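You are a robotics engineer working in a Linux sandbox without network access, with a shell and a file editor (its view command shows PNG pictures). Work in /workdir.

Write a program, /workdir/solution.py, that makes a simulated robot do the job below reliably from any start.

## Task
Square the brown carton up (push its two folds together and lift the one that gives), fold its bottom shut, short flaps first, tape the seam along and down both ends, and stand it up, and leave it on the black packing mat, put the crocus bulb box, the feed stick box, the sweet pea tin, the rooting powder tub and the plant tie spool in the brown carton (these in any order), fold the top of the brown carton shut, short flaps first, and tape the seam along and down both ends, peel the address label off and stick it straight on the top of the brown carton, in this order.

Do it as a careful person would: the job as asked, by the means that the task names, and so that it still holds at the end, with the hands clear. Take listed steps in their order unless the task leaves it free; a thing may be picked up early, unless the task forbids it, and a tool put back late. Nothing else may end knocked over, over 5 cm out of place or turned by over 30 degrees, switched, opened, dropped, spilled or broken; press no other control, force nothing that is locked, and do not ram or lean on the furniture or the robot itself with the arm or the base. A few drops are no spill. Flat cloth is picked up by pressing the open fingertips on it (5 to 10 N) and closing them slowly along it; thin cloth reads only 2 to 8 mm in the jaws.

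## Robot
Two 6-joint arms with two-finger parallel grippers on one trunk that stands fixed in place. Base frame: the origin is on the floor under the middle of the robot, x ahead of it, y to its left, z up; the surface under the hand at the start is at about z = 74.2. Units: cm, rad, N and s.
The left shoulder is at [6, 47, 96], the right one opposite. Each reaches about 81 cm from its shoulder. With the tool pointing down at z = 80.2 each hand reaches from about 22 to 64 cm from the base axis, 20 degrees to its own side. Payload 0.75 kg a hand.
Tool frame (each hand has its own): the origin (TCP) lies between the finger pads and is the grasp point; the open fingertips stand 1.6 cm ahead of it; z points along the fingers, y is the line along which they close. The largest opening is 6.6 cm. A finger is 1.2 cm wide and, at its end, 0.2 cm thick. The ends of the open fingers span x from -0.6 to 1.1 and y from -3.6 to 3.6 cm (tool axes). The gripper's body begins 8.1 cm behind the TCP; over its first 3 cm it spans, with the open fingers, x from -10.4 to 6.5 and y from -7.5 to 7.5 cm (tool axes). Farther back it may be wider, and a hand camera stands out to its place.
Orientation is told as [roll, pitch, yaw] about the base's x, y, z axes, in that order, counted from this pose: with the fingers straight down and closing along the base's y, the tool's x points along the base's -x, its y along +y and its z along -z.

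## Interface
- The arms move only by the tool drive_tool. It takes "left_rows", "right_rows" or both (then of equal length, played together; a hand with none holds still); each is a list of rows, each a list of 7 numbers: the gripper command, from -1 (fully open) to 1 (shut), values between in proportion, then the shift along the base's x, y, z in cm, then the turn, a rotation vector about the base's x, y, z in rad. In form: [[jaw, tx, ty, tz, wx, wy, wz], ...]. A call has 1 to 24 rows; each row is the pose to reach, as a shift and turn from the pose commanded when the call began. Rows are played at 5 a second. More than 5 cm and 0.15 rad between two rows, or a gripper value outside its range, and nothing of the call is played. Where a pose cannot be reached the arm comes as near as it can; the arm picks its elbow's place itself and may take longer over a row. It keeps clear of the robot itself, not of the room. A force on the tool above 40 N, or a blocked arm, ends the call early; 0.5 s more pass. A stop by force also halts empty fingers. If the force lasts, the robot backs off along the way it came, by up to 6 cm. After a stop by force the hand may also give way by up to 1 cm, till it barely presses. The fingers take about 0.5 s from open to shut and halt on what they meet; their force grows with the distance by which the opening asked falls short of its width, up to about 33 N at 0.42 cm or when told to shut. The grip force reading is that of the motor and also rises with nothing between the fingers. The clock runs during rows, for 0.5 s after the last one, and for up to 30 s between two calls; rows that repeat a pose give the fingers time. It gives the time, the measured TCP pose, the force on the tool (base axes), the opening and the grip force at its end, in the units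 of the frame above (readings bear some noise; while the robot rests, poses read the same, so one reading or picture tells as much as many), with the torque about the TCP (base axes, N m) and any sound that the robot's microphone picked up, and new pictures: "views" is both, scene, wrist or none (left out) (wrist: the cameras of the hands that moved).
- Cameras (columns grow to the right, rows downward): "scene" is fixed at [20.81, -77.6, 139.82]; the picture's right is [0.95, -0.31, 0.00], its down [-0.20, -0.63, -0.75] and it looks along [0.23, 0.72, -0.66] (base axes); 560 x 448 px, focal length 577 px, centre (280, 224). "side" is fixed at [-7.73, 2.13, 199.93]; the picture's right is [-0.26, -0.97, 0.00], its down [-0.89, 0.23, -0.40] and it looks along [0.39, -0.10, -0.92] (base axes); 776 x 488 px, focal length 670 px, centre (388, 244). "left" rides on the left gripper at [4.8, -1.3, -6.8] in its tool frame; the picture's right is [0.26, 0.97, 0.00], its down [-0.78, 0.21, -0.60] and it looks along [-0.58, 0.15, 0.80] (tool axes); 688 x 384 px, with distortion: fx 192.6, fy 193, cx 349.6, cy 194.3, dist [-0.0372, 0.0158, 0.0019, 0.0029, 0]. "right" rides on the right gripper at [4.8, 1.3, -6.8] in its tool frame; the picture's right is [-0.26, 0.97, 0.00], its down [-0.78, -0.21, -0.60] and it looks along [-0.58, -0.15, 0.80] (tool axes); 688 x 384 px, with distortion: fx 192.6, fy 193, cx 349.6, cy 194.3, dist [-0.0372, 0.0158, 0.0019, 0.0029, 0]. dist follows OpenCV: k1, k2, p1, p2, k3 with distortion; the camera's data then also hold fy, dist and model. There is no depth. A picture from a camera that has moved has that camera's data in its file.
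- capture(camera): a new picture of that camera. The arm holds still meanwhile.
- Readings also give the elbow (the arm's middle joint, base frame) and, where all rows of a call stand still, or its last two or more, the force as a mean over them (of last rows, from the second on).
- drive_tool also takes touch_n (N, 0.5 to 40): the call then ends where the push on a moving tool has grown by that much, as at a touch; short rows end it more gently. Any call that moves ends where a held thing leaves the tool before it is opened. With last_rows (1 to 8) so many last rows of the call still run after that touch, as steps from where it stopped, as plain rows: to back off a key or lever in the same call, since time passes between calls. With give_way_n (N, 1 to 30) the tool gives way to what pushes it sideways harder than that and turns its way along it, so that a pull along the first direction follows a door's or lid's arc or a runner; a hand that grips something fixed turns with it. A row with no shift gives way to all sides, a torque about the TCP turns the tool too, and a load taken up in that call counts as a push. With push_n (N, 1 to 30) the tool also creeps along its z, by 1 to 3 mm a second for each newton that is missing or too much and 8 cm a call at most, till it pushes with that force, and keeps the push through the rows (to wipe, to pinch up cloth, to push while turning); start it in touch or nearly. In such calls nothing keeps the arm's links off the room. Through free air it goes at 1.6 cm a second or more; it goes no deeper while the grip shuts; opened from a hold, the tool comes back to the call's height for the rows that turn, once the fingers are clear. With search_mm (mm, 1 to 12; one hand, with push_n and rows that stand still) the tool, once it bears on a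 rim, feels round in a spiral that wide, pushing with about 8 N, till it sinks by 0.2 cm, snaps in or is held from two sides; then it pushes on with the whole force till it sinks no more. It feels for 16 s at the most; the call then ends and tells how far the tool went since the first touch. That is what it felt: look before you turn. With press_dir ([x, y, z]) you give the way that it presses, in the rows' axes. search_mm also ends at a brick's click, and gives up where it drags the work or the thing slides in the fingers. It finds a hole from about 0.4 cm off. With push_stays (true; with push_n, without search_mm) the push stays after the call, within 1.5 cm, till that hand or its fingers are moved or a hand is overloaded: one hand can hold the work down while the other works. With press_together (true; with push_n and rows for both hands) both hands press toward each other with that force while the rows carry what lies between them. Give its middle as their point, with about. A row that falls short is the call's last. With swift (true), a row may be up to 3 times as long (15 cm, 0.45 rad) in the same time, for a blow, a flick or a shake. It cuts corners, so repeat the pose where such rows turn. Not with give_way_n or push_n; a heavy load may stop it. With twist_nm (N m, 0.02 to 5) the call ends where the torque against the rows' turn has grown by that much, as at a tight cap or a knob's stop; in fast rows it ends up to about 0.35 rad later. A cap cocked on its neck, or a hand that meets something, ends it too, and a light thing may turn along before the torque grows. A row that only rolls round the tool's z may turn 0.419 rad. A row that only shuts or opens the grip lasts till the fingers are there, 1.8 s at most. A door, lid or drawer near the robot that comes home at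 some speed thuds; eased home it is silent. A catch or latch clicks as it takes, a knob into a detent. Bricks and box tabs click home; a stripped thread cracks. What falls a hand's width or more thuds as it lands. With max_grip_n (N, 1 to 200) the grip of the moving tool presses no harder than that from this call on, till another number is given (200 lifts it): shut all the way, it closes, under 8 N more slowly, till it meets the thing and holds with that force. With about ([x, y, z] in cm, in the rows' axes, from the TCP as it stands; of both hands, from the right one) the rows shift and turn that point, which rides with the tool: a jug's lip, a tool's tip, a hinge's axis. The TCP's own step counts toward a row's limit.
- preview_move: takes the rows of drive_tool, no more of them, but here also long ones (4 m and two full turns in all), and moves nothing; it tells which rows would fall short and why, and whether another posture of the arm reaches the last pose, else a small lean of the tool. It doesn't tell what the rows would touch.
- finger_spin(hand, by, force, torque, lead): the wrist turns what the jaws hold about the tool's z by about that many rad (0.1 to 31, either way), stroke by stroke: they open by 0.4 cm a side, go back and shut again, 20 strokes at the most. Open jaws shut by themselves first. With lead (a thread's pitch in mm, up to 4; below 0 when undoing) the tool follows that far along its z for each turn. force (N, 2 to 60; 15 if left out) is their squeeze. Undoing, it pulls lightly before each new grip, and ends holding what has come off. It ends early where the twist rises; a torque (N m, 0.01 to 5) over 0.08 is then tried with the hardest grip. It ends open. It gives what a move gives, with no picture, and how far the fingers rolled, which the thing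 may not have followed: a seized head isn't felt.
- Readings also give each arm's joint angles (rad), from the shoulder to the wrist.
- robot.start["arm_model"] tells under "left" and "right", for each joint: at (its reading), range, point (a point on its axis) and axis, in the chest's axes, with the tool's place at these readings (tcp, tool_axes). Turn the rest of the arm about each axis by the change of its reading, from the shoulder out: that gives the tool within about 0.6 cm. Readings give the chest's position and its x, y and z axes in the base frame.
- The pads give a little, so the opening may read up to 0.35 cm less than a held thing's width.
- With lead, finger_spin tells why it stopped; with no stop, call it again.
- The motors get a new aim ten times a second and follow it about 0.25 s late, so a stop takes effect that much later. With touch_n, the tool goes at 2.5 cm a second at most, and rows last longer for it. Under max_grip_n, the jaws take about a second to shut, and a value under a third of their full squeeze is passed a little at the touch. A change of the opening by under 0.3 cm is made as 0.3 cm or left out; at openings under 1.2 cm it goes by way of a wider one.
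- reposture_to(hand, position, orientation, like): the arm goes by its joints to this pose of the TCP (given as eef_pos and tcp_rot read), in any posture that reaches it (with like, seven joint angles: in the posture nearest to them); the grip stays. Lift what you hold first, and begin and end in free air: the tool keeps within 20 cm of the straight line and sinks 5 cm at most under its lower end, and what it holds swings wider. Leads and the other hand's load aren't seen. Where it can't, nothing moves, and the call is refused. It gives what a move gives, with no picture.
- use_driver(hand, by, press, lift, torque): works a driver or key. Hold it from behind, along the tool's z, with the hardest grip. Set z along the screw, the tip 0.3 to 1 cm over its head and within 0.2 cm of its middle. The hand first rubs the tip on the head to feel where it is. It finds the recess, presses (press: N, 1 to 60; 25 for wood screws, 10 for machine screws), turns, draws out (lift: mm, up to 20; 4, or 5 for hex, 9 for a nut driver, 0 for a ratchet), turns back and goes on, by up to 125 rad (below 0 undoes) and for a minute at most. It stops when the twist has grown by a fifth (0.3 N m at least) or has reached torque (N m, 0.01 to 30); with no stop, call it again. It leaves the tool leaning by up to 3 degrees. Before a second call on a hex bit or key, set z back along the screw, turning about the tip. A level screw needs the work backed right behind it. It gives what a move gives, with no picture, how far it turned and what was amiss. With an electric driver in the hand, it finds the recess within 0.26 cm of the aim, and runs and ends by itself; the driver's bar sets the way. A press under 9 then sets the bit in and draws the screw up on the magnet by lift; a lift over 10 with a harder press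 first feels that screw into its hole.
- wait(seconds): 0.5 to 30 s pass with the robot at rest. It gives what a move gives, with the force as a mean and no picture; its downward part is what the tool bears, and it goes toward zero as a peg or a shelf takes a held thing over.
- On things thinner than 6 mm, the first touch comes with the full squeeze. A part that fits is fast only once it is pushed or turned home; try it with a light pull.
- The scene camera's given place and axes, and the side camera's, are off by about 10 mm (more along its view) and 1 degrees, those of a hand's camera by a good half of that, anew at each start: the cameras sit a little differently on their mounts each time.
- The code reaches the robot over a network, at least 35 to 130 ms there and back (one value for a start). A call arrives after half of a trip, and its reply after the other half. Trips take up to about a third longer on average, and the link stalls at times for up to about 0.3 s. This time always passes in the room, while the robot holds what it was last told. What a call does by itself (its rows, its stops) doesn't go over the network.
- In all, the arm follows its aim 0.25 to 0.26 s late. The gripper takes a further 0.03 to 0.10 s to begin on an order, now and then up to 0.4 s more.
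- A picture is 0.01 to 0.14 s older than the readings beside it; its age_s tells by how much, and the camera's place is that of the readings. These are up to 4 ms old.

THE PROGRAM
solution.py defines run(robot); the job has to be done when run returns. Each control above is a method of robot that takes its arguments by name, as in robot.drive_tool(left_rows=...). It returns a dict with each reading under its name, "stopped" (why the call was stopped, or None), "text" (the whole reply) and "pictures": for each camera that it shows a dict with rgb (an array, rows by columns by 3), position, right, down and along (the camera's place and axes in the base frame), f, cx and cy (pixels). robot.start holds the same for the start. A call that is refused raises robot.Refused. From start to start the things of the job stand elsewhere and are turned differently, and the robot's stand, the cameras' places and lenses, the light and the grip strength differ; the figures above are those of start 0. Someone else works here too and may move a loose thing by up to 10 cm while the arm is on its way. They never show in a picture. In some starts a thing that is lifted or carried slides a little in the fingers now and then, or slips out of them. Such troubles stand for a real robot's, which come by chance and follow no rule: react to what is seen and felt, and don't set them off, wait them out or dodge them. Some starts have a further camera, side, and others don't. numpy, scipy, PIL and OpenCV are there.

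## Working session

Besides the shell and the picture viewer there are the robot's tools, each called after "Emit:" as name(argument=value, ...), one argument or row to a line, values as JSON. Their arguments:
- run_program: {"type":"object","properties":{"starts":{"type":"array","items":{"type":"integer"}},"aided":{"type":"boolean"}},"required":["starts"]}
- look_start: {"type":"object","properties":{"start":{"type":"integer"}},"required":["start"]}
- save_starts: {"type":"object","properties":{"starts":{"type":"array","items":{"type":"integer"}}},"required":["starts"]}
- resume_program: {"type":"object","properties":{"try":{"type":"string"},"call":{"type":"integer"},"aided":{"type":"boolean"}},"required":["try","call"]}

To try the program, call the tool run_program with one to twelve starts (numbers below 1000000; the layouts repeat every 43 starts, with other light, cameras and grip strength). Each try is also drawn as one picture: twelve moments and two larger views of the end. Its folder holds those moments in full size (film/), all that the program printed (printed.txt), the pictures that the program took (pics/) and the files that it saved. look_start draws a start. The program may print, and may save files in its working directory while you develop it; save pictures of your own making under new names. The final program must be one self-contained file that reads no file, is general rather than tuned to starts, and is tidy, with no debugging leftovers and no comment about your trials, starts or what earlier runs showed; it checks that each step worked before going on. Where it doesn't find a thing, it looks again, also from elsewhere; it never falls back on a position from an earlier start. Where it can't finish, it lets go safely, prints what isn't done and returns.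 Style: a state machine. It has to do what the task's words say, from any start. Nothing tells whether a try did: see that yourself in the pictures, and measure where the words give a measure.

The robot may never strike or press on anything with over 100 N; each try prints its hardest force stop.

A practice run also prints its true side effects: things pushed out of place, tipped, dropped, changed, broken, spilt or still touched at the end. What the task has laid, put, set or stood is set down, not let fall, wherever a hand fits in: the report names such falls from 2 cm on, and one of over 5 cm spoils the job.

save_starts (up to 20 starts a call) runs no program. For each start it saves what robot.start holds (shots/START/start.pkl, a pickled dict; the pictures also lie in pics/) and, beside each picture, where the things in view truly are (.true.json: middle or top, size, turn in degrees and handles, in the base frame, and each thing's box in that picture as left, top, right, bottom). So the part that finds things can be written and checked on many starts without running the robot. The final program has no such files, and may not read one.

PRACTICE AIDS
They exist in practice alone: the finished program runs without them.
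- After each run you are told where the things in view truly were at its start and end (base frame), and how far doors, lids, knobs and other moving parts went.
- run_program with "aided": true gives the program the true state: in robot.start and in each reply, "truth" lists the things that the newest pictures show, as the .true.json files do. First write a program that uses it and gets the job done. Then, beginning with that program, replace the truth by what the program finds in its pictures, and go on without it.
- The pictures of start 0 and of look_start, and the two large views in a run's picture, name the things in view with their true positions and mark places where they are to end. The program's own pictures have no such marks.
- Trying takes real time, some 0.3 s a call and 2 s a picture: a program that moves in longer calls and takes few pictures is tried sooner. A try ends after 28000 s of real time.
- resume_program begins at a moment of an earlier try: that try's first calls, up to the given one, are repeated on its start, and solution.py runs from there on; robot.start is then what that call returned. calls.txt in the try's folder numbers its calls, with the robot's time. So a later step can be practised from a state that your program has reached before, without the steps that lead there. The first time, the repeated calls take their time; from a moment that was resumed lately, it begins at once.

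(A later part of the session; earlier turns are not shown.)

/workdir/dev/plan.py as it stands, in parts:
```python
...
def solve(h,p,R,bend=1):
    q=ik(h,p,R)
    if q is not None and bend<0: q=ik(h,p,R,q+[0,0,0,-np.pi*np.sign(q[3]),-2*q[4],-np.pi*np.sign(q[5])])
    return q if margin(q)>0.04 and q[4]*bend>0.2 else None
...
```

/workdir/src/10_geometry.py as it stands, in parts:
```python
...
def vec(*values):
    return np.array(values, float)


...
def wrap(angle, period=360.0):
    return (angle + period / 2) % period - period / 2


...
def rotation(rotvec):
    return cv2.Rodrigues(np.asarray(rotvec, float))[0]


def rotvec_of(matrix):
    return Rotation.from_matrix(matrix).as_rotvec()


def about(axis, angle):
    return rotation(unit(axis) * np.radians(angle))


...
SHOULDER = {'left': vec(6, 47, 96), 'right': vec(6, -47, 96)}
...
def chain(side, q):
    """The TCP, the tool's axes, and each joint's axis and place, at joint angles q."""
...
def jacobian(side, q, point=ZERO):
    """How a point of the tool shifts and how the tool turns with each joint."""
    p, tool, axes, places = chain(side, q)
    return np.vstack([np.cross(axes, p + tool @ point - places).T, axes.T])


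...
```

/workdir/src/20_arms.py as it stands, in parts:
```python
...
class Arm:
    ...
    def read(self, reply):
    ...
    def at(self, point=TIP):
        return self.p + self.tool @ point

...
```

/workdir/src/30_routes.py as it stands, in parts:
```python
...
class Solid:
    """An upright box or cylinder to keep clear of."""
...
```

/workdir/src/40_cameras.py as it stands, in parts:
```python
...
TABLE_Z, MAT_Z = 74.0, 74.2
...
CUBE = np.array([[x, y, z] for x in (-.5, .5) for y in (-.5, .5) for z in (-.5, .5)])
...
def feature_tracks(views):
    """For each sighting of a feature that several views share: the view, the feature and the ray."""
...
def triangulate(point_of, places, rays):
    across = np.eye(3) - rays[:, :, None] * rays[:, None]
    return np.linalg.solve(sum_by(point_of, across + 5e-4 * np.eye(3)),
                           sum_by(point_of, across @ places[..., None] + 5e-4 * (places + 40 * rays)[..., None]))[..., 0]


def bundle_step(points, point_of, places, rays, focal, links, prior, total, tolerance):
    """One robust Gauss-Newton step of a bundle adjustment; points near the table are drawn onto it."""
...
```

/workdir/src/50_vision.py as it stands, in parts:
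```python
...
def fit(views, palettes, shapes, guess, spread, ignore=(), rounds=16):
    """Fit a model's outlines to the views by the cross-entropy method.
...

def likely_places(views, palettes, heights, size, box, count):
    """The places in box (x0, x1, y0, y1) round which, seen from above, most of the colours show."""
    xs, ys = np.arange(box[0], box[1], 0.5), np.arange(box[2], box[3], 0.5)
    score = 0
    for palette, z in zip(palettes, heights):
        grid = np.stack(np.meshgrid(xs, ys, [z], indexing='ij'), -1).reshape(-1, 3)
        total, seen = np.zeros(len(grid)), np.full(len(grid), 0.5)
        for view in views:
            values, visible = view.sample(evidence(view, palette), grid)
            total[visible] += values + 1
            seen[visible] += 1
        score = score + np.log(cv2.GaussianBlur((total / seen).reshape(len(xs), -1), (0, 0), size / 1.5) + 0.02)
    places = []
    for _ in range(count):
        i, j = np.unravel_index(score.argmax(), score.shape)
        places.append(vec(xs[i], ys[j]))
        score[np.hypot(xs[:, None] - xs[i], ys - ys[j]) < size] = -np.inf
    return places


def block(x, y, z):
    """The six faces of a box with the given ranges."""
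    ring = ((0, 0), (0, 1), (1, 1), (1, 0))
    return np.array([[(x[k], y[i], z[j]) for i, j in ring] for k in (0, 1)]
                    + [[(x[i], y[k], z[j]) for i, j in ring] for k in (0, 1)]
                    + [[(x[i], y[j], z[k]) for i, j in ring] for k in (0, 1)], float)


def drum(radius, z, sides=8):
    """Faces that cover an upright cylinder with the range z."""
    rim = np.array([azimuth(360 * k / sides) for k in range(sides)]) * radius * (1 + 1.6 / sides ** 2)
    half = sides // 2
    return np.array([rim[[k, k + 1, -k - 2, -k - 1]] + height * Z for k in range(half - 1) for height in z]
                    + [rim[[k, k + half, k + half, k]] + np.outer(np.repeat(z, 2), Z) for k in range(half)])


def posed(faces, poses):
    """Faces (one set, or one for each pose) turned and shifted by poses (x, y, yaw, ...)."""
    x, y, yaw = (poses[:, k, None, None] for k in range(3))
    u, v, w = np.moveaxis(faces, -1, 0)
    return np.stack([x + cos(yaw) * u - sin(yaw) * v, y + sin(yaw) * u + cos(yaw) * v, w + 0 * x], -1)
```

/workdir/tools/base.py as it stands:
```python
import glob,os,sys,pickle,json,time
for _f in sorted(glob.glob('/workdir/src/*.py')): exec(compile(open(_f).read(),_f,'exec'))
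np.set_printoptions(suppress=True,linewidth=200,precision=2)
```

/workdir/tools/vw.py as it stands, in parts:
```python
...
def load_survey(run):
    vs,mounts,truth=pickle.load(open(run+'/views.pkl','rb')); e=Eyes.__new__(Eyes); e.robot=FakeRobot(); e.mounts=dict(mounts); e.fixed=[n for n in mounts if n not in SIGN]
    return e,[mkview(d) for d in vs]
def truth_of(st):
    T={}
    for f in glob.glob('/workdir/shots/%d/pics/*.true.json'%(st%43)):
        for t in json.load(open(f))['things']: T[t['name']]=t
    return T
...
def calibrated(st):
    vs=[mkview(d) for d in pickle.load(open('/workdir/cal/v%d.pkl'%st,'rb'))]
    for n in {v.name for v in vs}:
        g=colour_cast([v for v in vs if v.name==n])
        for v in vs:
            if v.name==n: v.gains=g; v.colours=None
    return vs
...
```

View /workdir/tmp/a.png

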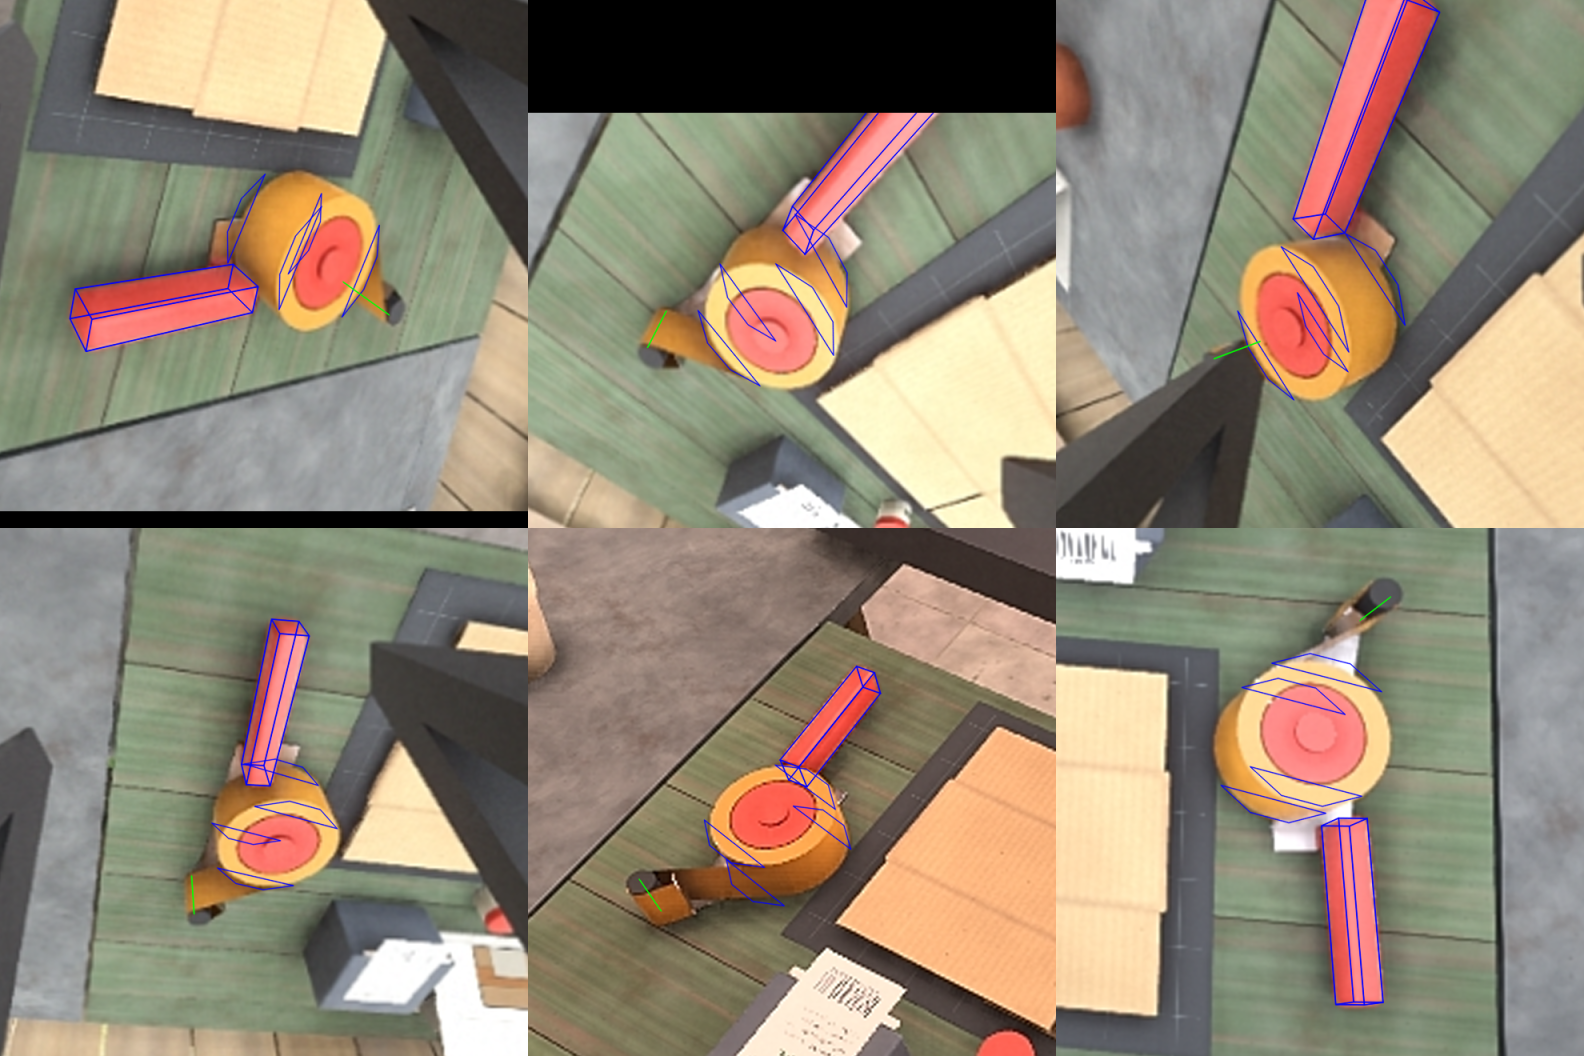

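```bash
cd /workdir; cat > src/60_things.py <<'EOF'
# ---------------------------------------------------------------------------- the things

CARD = dict(card=1, tape=1, yellow=0)
TABLE_AREA = (22, 72, -62, 48)          # x and y ranges within which things are looked for


class Thing:
    """A rigid thing: parts (palette, faces) in its own axes, and the pose (x, y, yaw) it was last seen at."""

    def __init__(self, name, size, parts, period=180.0, middle=(0, 0), least=0.3):
        self.name, self.size, self.period, self.middle, self.least = name, vec(*size), period, vec(*middle, 0), least
        self.palettes, self.faces = zip(*parts)
        self.pose, self.base = None, TABLE_Z

    @property
    def centre(self):
        return vec(*self.pose[:2], self.base + self.size[2] / 2) + about(Z, self.pose[2]) @ self.middle

    def shapes(self, poses):
        return [posed(faces + self.base * Z, poses) for faces in self.faces]

    def solid(self):
        return Solid(self.centre, self.size, self.pose[2], round=not self.period)

    def corners(self, spare=0.0):
        return self.centre + (CUBE * (self.size + 2 * spare)) @ about(Z, self.pose[2]).T

    def refine(self, views, guess, spread, **options):
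        """The pose near the guess that fits best, and how well: above 1 if it is the thing."""
        pose, match, area = fit(views, self.palettes, self.shapes, guess, spread, **options)
        return pose, min(match.min() / self.least, area.max() / (0.4 * self.size[0] * self.size[1]))

    def find(self, views, box=TABLE_AREA, ignore=()):
        """Look for the thing anywhere in the box; True if it is seen."""
        heights = [self.base + faces[..., 2].max() for faces in self.faces]
        best = (None, 0.0)
        for place in likely_places(views, self.palettes, heights, min(self.size[:2]), box, 3, ignore):
            for yaw in np.arange(0, self.period or 1, 90):
                guess = (*(place - (about(Z, yaw) @ self.middle)[:2]), yaw)
                trial = self.refine(views, guess, (1.5, 1.5, 35 if self.period else 1), ignore=ignore, rounds=8)
                best = max(best, trial, key=lambda result: result[1])
            if best[1] > 1.3:
                break
        return best[1] > 0.5 and self.track(views, best[0], 0.5, ignore)

    def track(self, views, guess=None, spread=1.0, ignore=()):
        """Look for the thing near a guess, by default where it was; True if it is seen there."""
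        pose, quality = self.refine(views, self.pose if guess is None else guess,
                                    (spread, spread, 8 * spread), ignore=ignore)
        if quality > 1:
            self.pose = vec(*pose[:2], wrap(pose[2], self.period) if self.period else 0)
        return quality > 1


def printed_box(name, colour, size):
    faces = block((-size[0] / 2, size[0] / 2), (-size[1] / 2, size[1] / 2), (0, size[2]))
    return Thing(name, size, [({colour: 1, 'pale': 0.3, 'dark': 0}, faces)], least=0.25)


def goods():
    """What goes into the carton, in the order of packing."""
    return [printed_box('feed stick box', 'yellow', (10, 4.5, 2.4)),
            printed_box('crocus bulb box', 'purple', (9, 5.5, 4)),
            printed_box('sweet pea tin', 'blue', (7.5, 5, 2.2)),
            Thing('rooting powder tub', (4.4, 4.4, 4), [(dict(red=1), drum(2.2, (3.2, 4)))], period=0),
            Thing('plant tie spool', (4.5, 4.5, 4), [(dict(card=1), drum(2.25, (3.7, 4))),
                                                     (dict(twine=1, card=0.3), drum(2.0, (0.3, 3.7)))], period=0, least=0.2)]


def tape_gun():
    """The gun lies on its side; its origin is the roller and its handle points along -x."""
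    red = np.concatenate([block((-29.2, -16.3), (2.55, 4.55), (1.5, 4.45)), drum(3.6, (5.3, 5.5), 12) + [-10.3, 6.35, 0]])
    return Thing('tape gun', (31, 14, 5.6), [(dict(red=1), red)], period=360, middle=(-14, 5), least=0.6)


def flat_carton():
    faces = np.concatenate([block((-12.55, 12.55), (-18.2, 18.2), (0.2, 1.1))[[2, 3, 5]],
                            block((-5, 5), (-18.6, 18.6), (0.2, 1.1))[[2, 3, 5]], block((-12.55, 12.55), (-18.2, 18.2), (0.2, 1.1))[:2]])
    return Thing('carton', (25, 37, 1.3), [(CARD, faces)], least=0.7)


def packing_mat():
    return Thing('mat', (30, 44, 0.2), [(dict(dark=1, card=0.3), block((-15, 15), (-22, 22), (0, 0.2))[5:])], least=0.3)


def address_label():
    return Thing('label', (11.4, 7.6, 7.5), [(dict(pale=1, dark=-0.6), block((-5.7, 5.7), (-3.8, 3.8), (0, 7.5))[5:])], least=0.5)


EOF
python3 - <<'EOF'
s=open('/workdir/src/50_vision.py').read()
s=s.replace("def likely_places(views, palettes, heights, size, box, count):","def likely_places(views, palettes, heights, size, box, count, ignore=()):")
open('/workdir/src/50_vision.py','w').write(s)
EOF
cat > cal/f1.py <<'EOF'
exec(open('/workdir/tools/vw.py').read())
GUN={21:(42.9,-35.8,5),31:(47.9,-35.8,5),37:(44.8,-44.8,3),39:(42.9,-40.8,5),3:(41.6,-34.8,4),22:(49.6,-52.5,-5)}
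for st in map(int,sys.argv[1:]):
    vs=calibrated(st); T=truth_of(st); g=GUN[st]; c=T['brown carton']; vs=[vs[k] for k in (0,1,2,3,8,9,12,13,16,17)]
    tr={n:(*t['centre'][:2],t['yaw']) for n,t in T.items() if 'yaw' in t and 'centre' in t}
    tr['tape gun']=(*(vec(g[0],g[1],0)+about(Z,g[2])@vec(14.15,-5.05,0))[:2],g[2]); tr['carton']=(*(vec(*c['centre'])+about(Z,c['yaw'])@vec(7.5,0,0))[:2],c['yaw']+90)
    tr['mat']=(*T['black packing mat']['top'][:2],0); l=tr['address label']; tr['label']=(l[0],l[1],l[2]+90); o=[]; t0=time.time()
    for th in goods()+[tape_gun(),flat_carton(),packing_mat(),address_label()]:
        t=vec(*tr[th.name]); p,q=th.refine(vs,t+[.5,-.5,2],(1,1,5)); d=p-t
        o.append('%s %.2f %.2f %.1f q%.1f'%(th.name[:4],d[0],d[1],wrap(d[2],180) if th.period else 0,q))
    print(st,' | '.join(o),'%.0fs'%(time.time()-t0))
EOF
(python3 cal/f1.py 21 31 37 & python3 cal/f1.py 39 3 22; wait)
```

```text
21 feed -0.24 0.38 -0.3 q1.4 | croc -0.33 0.27 0.9 q2.2 | swee -0.26 0.49 1.2 q2.1 | root -0.45 0.44 0.0 q3.2 | plan -0.10 0.43 0.0 q2.4 | tape -0.05 -0.04 0.0 q1.6 | cart -0.03 0.21 0.5 q1.4 | mat 0.24 0.58 0.4 q1.5 | labe -0.01 0.40 0.6 q1.9 5s
31 feed 0.14 0.54 1.9 q1.4 | croc -0.20 0.40 0.4 q2.1 | swee -0.13 0.49 0.5 q1.9 | root 0.20 0.43 0.0 q3.0 | plan -0.11 0.54 0.0 q2.1 | tape -0.02 0.01 -0.2 q1.6 | cart 0.14 0.30 0.4 q1.4 | mat -0.37 0.61 0.2 q1.5 | labe 0.16 0.42 0.1 q1.9 5s
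37 feed 0.24 -0.05 -0.6 q1.3 | croc 0.49 0.01 -0.7 q2.2 | swee 0.32 -0.17 0.1 q1.8 | root 0.14 -0.13 0.0 q3.0 | plan 0.21 -0.09 0.0 q2.4 | tape -0.34 -0.46 -0.5 q1.5 | cart 0.11 -0.03 0.1 q1.4 | mat 0.35 0.39 -0.4 q1.6 | labe 0.02 -0.17 -0.5 q1.8 5s
39 feed 0.56 0.43 0.8 q1.7 | croc 0.59 0.25 1.7 q2.1 | swee 0.55 0.46 0.1 q2.1 | root 0.49 0.48 0.0 q3.2 | plan 0.88 0.45 0.0 q2.4 | tape 0.70 0.03 -0.2 q1.6 | cart 0.83 0.39 0.6 q1.2 | mat 1.08 0.02 0.6 q1.3 | labe 0.89 0.46 0.4 q1.9 5s
3 feed -0.04 -0.20 -0.7 q1.1 | croc -0.02 -0.38 -0.0 q2.3 | swee -0.15 -0.39 0.3 q1.8 | root -0.16 -0.37 0.0 q3.1 | plan 0.05 -0.33 0.0 q2.4 | tape -0.35 -0.70 -0.6 q1.6 | cart 0.06 -0.25 0.3 q1.4 | mat 0.21 -0.24 0.2 q1.8 | labe -0.26 -0.29 0.8 q2.0 5s
22 feed 0.46 0.22 0.7 q1.6 | croc 0.53 0.11 -0.0 q2.1 | swee 0.32 0.17 -0.5 q1.9 | root 0.33 0.23 0.0 q3.2 | plan 0.53 0.28 0.0 q2.4 | tape 0.36 -0.20 -0.6 q1.5 | cart 0.70 -0.01 0.8 q1.4 | mat 0.76 0.49 -0.1 q1.5 | labe 0.46 0.23 0.1 q2.0 5s
```

```bash
cd /workdir; cat > cal/d1.py <<'EOF'
exec(open('/workdir/tools/vw.py').read())
out={}
for st in map(int,sys.argv[1:]):
    vs=calibrated(st); T=truth_of(st); c=T['brown carton']
    view_of,point_of,rays=feature_tracks(vs); N=len(vs); links=np.eye(6*N).reshape(N,6,6*N); prior=np.tile(1/vec(1,1,1,.03,.03,.03)**2,N); total=np.zeros(6*N); points=None
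    for turn in range(12):
        places=np.array([v.place for v in vs])[view_of]; seen=np.einsum('kij,kj->ki',np.array([v.axes for v in vs])[view_of],rays); focal=np.array([v.matrix[0,0] for v in vs])[view_of]
        if points is None: points=triangulate(point_of,places,seen)
        ch,points,err=bundle_step(points,point_of,places,seen,focal,links[view_of],prior,total,max(0.6,3*.7**turn)); total+=ch
        if turn==0: e0=np.median(err)
        for v,x in zip(vs,ch.reshape(N,6)): v.place=v.place+x[:3]; v.axes=rotation(x[3:])@v.axes
    x=total.reshape(N,6); print(st,'median px',e0,np.median(err),'free-kin mm',10*x[:16,:3].std(0),'deg',np.degrees(x[:16,3:].std(0)))
    tr={n:(*t['centre'][:2],t['yaw']) for n,t in T.items() if 'yaw' in t and 'centre' in t}; l=tr['address label']; tr['label']=(l[0],l[1],l[2]+90); A=[];B=[]
    for th in goods()+[address_label()]:
        t=vec(*tr[th.name]); p,q=th.refine(vs,t,(.5,.5,3)); A.append(p[0]+1j*p[1]); B.append(t[0]+1j*t[1])
    A=np.array(A); B=np.array(B); k,t=np.linalg.lstsq(np.c_[A,np.ones(6)],B,rcond=None)[0]; print('  scale %.4f turn %.2f'%(abs(k),np.degrees(np.angle(k))),'res',np.abs(k*A+t-B))
    Q=rotation(Z*np.angle(k))
    pickle.dump([(v.name,v.arms[v.name][0],vec(t.real,t.imag,74)+abs(k)*Q@(v.place-74*Z),Q@v.axes,np.sum((view_of==i)&(err<1.5))) for i,v in enumerate(vs[:16])],open('/workdir/cal/t%d.pkl'%st,'wb'))
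EOF
(python3 cal/d1.py 21 31 37 & python3 cal/d1.py 39 3 22; wait)
cat > cal/d2.py <<'EOF'
exec(open('/workdir/tools/vw.py').read())
data=[]
for st in (21,31,37,39,3,22):
    e,_=load_survey('/workdir/runs/080_start%d'%st); prev={}
    for h,q,P,R,n in pickle.load(open('/workdir/cal/t%d.pkl'%st,'rb')):
        data.append((st,h,q,P,R,n,e.mounts[h],prev.get(h,q))); prev[h]=q
def torques(h,q):
    p,F,ax,pt=chain(h,q); w=pt[3]
    def tq(c,k): t=(np.cross(c-pt,-Z)*ax).sum(1); t[k:]=0; return t
    return np.array([1.5,1.0,1.0,0.05])@np.array([tq(pt[2],2),tq(w,3),tq(w+10*F[:,2],6),tq(w+10*F[:,0],6)])/30
def cols(d,terms,off):
    st,h,q,P,R,n,m,pq=d; q=q+off; p,F,ax,pt=chain(h,q); J=jacobian(h,q,m[0]); c=p+F@m[0]; o={}; tg=torques(h,q)
    for j in range(6):
        o[st,h,'dq',j]=J[:,j]
        if 'flex' in terms and j: o[0,'b','flex',j]=J[:,j]*tg[j]
        if 'sflex' in terms and j: o[st,h,'flex',j]=J[:,j]*tg[j]
        if 'dir' in terms: o[0,'b','dir',j]=J[:,j]*np.sign(q[j]-off[j]-pq[j])
        if 'sgn' in terms and j>2: o[0,'b','sgn',j]=J[:,j]*np.tanh(tg[j]/0.02)
    for j in range(3):
        a=np.eye(3)[j]; o[st,h,'mt',j]=np.r_[F[:,j],0,0,0]; o[st,h,'mr',j]=np.r_[0,0,0,F[:,j]]
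        if 'base' in terms: o[st,h,'bt',j]=np.r_[a,0,0,0]; o[st,h,'br',j]=np.r_[np.cross(a,c-SHOULDER[h]),a]
        if 'g' in terms and j<2: o[st,'g','bt',j]=np.r_[a,0,0,0]
    if 'g' in terms: o[st,'g','br',2]=np.r_[np.cross(Z,c-[45,10,74]),Z]
    if 's' in terms: o[st,'g','br',3]=np.r_[c-[45,10,74],0,0,0]
    return o,np.r_[P-c,rotvec_of(R@(F@m[1]).T)]+J@off
for terms in ([],['s'],['g','s'],['flex','s'],['sflex','s'],['dir','s'],['sgn','s'],['flex','dir','sgn','s'],['base','s'],['flex','dir','sgn','g','s']):
  val={}
  for it in range(2):
    C=[cols(d,terms,np.array([val.get((d[0],d[1],'dq',j),0) for j in range(6)])) for d in data if d[5]>60]; names=sorted({n for c,_ in C for n in c}); w=np.array([1,1,1,25,25,25.])
    A=np.vstack([np.array([c.get(n,np.zeros(6)) for n in names]).T*w[:,None] for c,_ in C]); y=np.concatenate([y*w for _,y in C])
    pri=np.array([{'mt':0.6,'mr':0.008,'bt':0.5,'br':0.01}.get(n[2],0.05) for n in names])
    x=np.linalg.solve(A.T@A/0.1**2+np.diag(1/pri**2),A.T@y/0.1**2); r=(y-A@x).reshape(-1,6)/w; val=dict(zip(names,x))
  print(terms,'rms mm',10*r[:,:3].std(0),'deg',np.degrees(r[:,3:].std(0)))
  for g in ('flex','dir','sgn'):
      if g in terms: print('     ',g,np.degrees([v for n,v in val.items() if n[0]==0 and n[2]==g]))
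  if 'g' in terms: print('      g',np.array([v for n,v in val.items() if n[1]=='g' and n[2]=='bt']))
EOF
python3 cal/d2.py
```

```text
21 median px 0.5528111873783941 0.24851320113571568 free-kin mm [0.49 1.52 1.19] deg [0.17 0.16 0.11]
  scale 1.0006 turn -0.43 res [0.06 0.02 0.03 0.11 0.04 0.04]
31 median px 0.5899266506543696 0.22089915340406635 free-kin mm [1.32 1.6  1.37] deg [0.29 0.28 0.11]
  scale 0.9987 turn -0.10 res [0.05 0.04 0.   0.09 0.04 0.1 ]
37 median px 0.43118551236783503 0.2013500763160233 free-kin mm [0.56 0.81 0.79] deg [0.09 0.14 0.04]
  scale 1.0031 turn 0.42 res [0.05 0.06 0.07 0.13 0.1  0.05]
39 median px 0.4498257998786203 0.1981606226041579 free-kin mm [0.66 0.84 0.79] deg [0.11 0.14 0.07]
  scale 1.0017 turn -0.47 res [0.08 0.06 0.04 0.13 0.07 0.05]
3 median px 0.5176676276182585 0.22869821588758596 free-kin mm [0.69 0.65 1.36] deg [0.13 0.19 0.12]
  scale 1.0018 turn 0.05 res [0.11 0.06 0.05 0.04 0.17 0.13]
22 median px 0.49491590553489023 0.21170331531130593 free-kin mm [0.82 0.54 1.18] deg [0.1  0.14 0.07]
  scale 1.0029 turn -0.18 res [0.05 0.15 0.06 0.11 0.08 0.07]
[] rms mm [0.99 1.12 1.18] deg [0.17 0.21 0.16]
['s'] rms mm [0.96 1.05 1.12] deg [0.17 0.21 0.16]
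['g', 's'] rms mm [0.54 0.54 0.84] deg [0.15 0.14 0.11]
      g [-0.22  0.36  0.09 -0.24 -0.26 -0.1   0.08 -0.14 -0.25  0.01 -0.58 -0.29]
['flex', 's'] rms mm [0.94 1.02 1.16] deg [0.17 0.2  0.15]
      flex [ 0.05  0.27  0.25 -0.08  1.75]
['sflex', 's'] rms mm [0.83 1.01 0.9 ] deg [0.16 0.18 0.15]
['dir', 's'] rms mm [0.96 1.04 1.12] deg [0.18 0.2  0.15]
      dir [0.02 0.05 0.03 0.02 0.03 0.1 ]
['sgn', 's'] rms mm [0.96 1.04 1.12] deg [0.17 0.21 0.16]
      sgn [-0.02  0.    0.2 ]
['flex', 'dir', 'sgn', 's'] rms mm [0.97 1.01 1.14] deg [0.17 0.2  0.14]
      flex [ 0.04  0.18  0.82 -1.02  0.  ]
      dir [ 0.02  0.04  0.05 -0.    0.01  0.08]
      sgn [-0.12  0.12  0.09]
['base', 's'] rms mm [0.36 0.38 0.58] deg [0.07 0.08 0.06]
['flex', 'dir', 'sgn', 'g', 's'] rms mm [0.52 0.49 0.8 ] deg [0.15 0.14 0.1 ]
      flex [-0.    0.22  0.53 -0.42  0.01]
      dir [ 0.01  0.06  0.05 -0.    0.03  0.06]
      sgn [-0.12  0.04  0.06]
      g [-0.2   0.37  0.11 -0.25 -0.24 -0.11  0.1  -0.15 -0.23  0.   -0.56 -0.29]
```

```bash
cd /workdir; ls; ls src dev dev2 tools cal; wc -l src/*.py; cat src/10_geometry.py
```

```text
__pycache__
cal
dev
dev2
mk
pics
runs
shots
solution.py
src
start0
tmp
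tools
cal:
a1.pkl
a1.py
a2.py
b1.py
b2.py
c1.py
c2.py
c3.py
c4.py
cols.pkl
d1.py
d2.py
design.py
f1.py
g1.py
sfm.py
t21.pkl
t22.pkl
t3.pkl
t31.pkl
t37.pkl
t39.pkl
v21.pkl
v22.pkl
v3.pkl
v31.pkl
v37.pkl
v39.pkl

dev:
base0.py
bot0.py
bot1.py
bot2.py
bot3.py
cam.py
e1.py
e10.py
e11.py
e12.py
e13.py
e14.py
e15.py
e16.py
e17.py
e18.py
e19.py
e2.py
e20.py
e21.py
e22.py
e23.py
e24.py
e25.py
e26.py
e27.py
e28.py
e29.py
e3.py
e30.py
e31.py
e32.py
e33.py
e34.py
e35.py
e36.py
e37.py
e38.py
e39.py
e4.py
e40.py
e41.py
e42.py
e43.py
e44.py
e45.py
e46.py
e47.py
e48.py
e49.py
e5.py
e6.py
e7.py
e8.py
e9.py
fl.py
gun.py
kin.py
lb.py
ov.py
plan.py
sq.py
tp.py
wrap.py

dev2:
s1.py

src:
10_geometry.py
20_arms.py
30_routes.py
40_cameras.py
50_vision.py
60_things.py

tools:
base.py
common.py
dq.py
dry.py
dry2.py
fitb.py
fitc.py
fric.py
fric2.py
fric3.py
last.sh
ld.py
m.py
mont.py
plot.py
rect.py
st.py
stiff.py
summ.py
summ2.py
vw.py
  160 src/10_geometry.py
  232 src/20_arms.py
  123 src/30_routes.py
  227 src/40_cameras.py
  163 src/50_vision.py
   89 src/60_things.py
  994 total
"""Set up a flat carton, tape its bottom, pack it, tape its top and label it, with two arms.

Units are cm, N and s. Angles are in degrees, except those of the joints and rotation vectors.
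The file goes from geometry over arm control and vision to the state machine of the job.
"""
from functools import partial

import cv2
import numpy as np
from scipy.spatial.transform import Rotation

# ---------------------------------------------------------------------------- geometry

X, Y, Z = np.eye(3)
ZERO = np.zeros(3)
DOWN = np.diag([-1.0, 1.0, -1.0])       # the tool's axes with the fingers straight down


class Failed(Exception):
    """A step did not work."""


class Unreachable(Failed):
    """An arm has no way to a pose."""


def vec(*values):
    return np.array(values, float)


def norm(v):
    return float(np.linalg.norm(v))


def unit(v):
    return np.asarray(v, float) / norm(v)


def cos(angle):
    return np.cos(np.radians(angle))


def sin(angle):
    return np.sin(np.radians(angle))


def wrap(angle, period=360.0):
    return (angle + period / 2) % period - period / 2


def azimuth(angle):
    """The level direction at that angle from the x axis."""
    return vec(cos(angle), sin(angle), 0)


def heading(v):
    return float(np.degrees(np.arctan2(v[1], v[0])))


def at_height(point, z):
    return vec(point[0], point[1], z)


def rotation(rotvec):
    return cv2.Rodrigues(np.asarray(rotvec, float))[0]


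def rotvec_of(matrix):
    return Rotation.from_matrix(matrix).as_rotvec()


def about(axis, angle):
    return rotation(unit(axis) * np.radians(angle))


def frame(z, x):
    """Axes whose z is given and whose x is as near to the given one as it can be."""
    z = unit(z)
    x = unit(x - z * (x @ z))
    return np.column_stack([x, np.cross(z, x), z])


def leaning(side, angle, camera):
    """Tool axes with the fingers down, the hand leaning to `side` and its camera toward `camera`."""
    return frame(-Z * cos(angle) - side * sin(angle), camera)


def between(a, b, share):
    """The pose that lies by that share on the way from pose a to pose b."""
    return a[0] + (b[0] - a[0]) * share, rotation(rotvec_of(b[1] @ a[1].T) * share) @ a[1]


# ---------------------------------------------------------------------------- kinematics

SIGN = {'left': -1.0, 'right': 1.0}
SHOULDER = {'left': vec(6, 47, 96), 'right': vec(6, -47, 96)}
UPPER_ARM, FOREARM, HAND = vec(5.955, 0, 30), 30.0, 19.98
JOINT_RANGE = np.array([[-3.054, 3.054], [-1.815, 1.222], [0.035, 3.107],
                        [-3.054, 3.054], [-1.833, 2.199], [-3.054, 3.054]])
TIP = vec(0, 0, 1.6)                    # between the fingertips, in tool axes
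FULL_WIDTH = 6.6


def chain(side, q):
    """The TCP, the tool's axes, and each joint's axis and place, at joint angles q."""
    s = SIGN[side]
    base = rotation(Z * s * q[0])
    upper = base @ rotation(Y * q[1])
    fore = upper @ rotation(Y * q[2])
    twisted = fore @ rotation(Z * s * q[3])
    tool = twisted @ rotation(Y * q[4]) @ rotation(Z * s * q[5])
    elbow = SHOULDER[side] + upper @ UPPER_ARM
    wrist = elbow + fore[:, 2] * FOREARM
    axes = np.array([s * Z, base[:, 1], base[:, 1], s * fore[:, 2], twisted[:, 1], s * tool[:, 2]])
    places = np.array([SHOULDER[side], SHOULDER[side], elbow, wrist, wrist, wrist])
    return wrist + tool[:, 2] * HAND, tool, axes, places


def forward(side, q):
    return chain(side, q)[:2]


def jacobian(side, q, point=ZERO):
    """How a point of the tool shifts and how the tool turns with each joint."""
    p, tool, axes, places = chain(side, q)
    return np.vstack([np.cross(axes, p + tool @ point - places).T, axes.T])


def inverse(side, p, tool, near=None, bend=1):
    """Joint angles for a pose: those nearest to `near`, else those with the wrist bent as told."""
    s, upper, knee = SIGN[side], norm(UPPER_ARM), np.arctan2(UPPER_ARM[0], UPPER_ARM[2])
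    wrist = p - tool[:, 2] * HAND - SHOULDER[side]
    opening = (wrist @ wrist - upper ** 2 - FOREARM ** 2) / (2 * upper * FOREARM)
    if abs(opening) > 1:
        return None
    elbow = np.arccos(opening)
    swing = np.arctan2(wrist[1], wrist[0])
    lift = (np.arctan2(np.hypot(wrist[0], wrist[1]), wrist[2])
            - np.arctan2(FOREARM * np.sin(elbow), upper + FOREARM * np.cos(elbow)))
    m = (rotation(Z * swing) @ rotation(Y * (lift + elbow))).T @ tool
    first = vec(s * swing, lift - knee, elbow + knee, s * np.arctan2(m[1, 2], m[0, 2]),
                np.arccos(np.clip(m[2, 2], -1, 1)), s * np.arctan2(m[2, 1], -m[2, 0]))
    second = wrap(first * [1, 1, 1, 1, -1, 1] + [0, 0, 0, np.pi, 0, np.pi], 2 * np.pi)
    if near is None:
        return first if bend > 0 else second
    both = [near + wrap(q - near, 2 * np.pi) for q in (first, second)]
    return min(both, key=lambda q: np.abs(q - near).sum())


def margin(q):
    """How far the joints are from the ends of their ranges."""
    return -1.0 if q is None else min((q - JOINT_RANGE[:, 0]).min(), (JOINT_RANGE[:, 1] - q).min())


def posture(side, p, tool, bend):
    """Joint angles for a pose that keep away from limits and from a stretched elbow or wrist."""
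    q = inverse(side, p, tool, bend=bend)
    return q if margin(q) > 0.08 and q[2] > 0.55 and q[4] * bend > 0.2 else None
```

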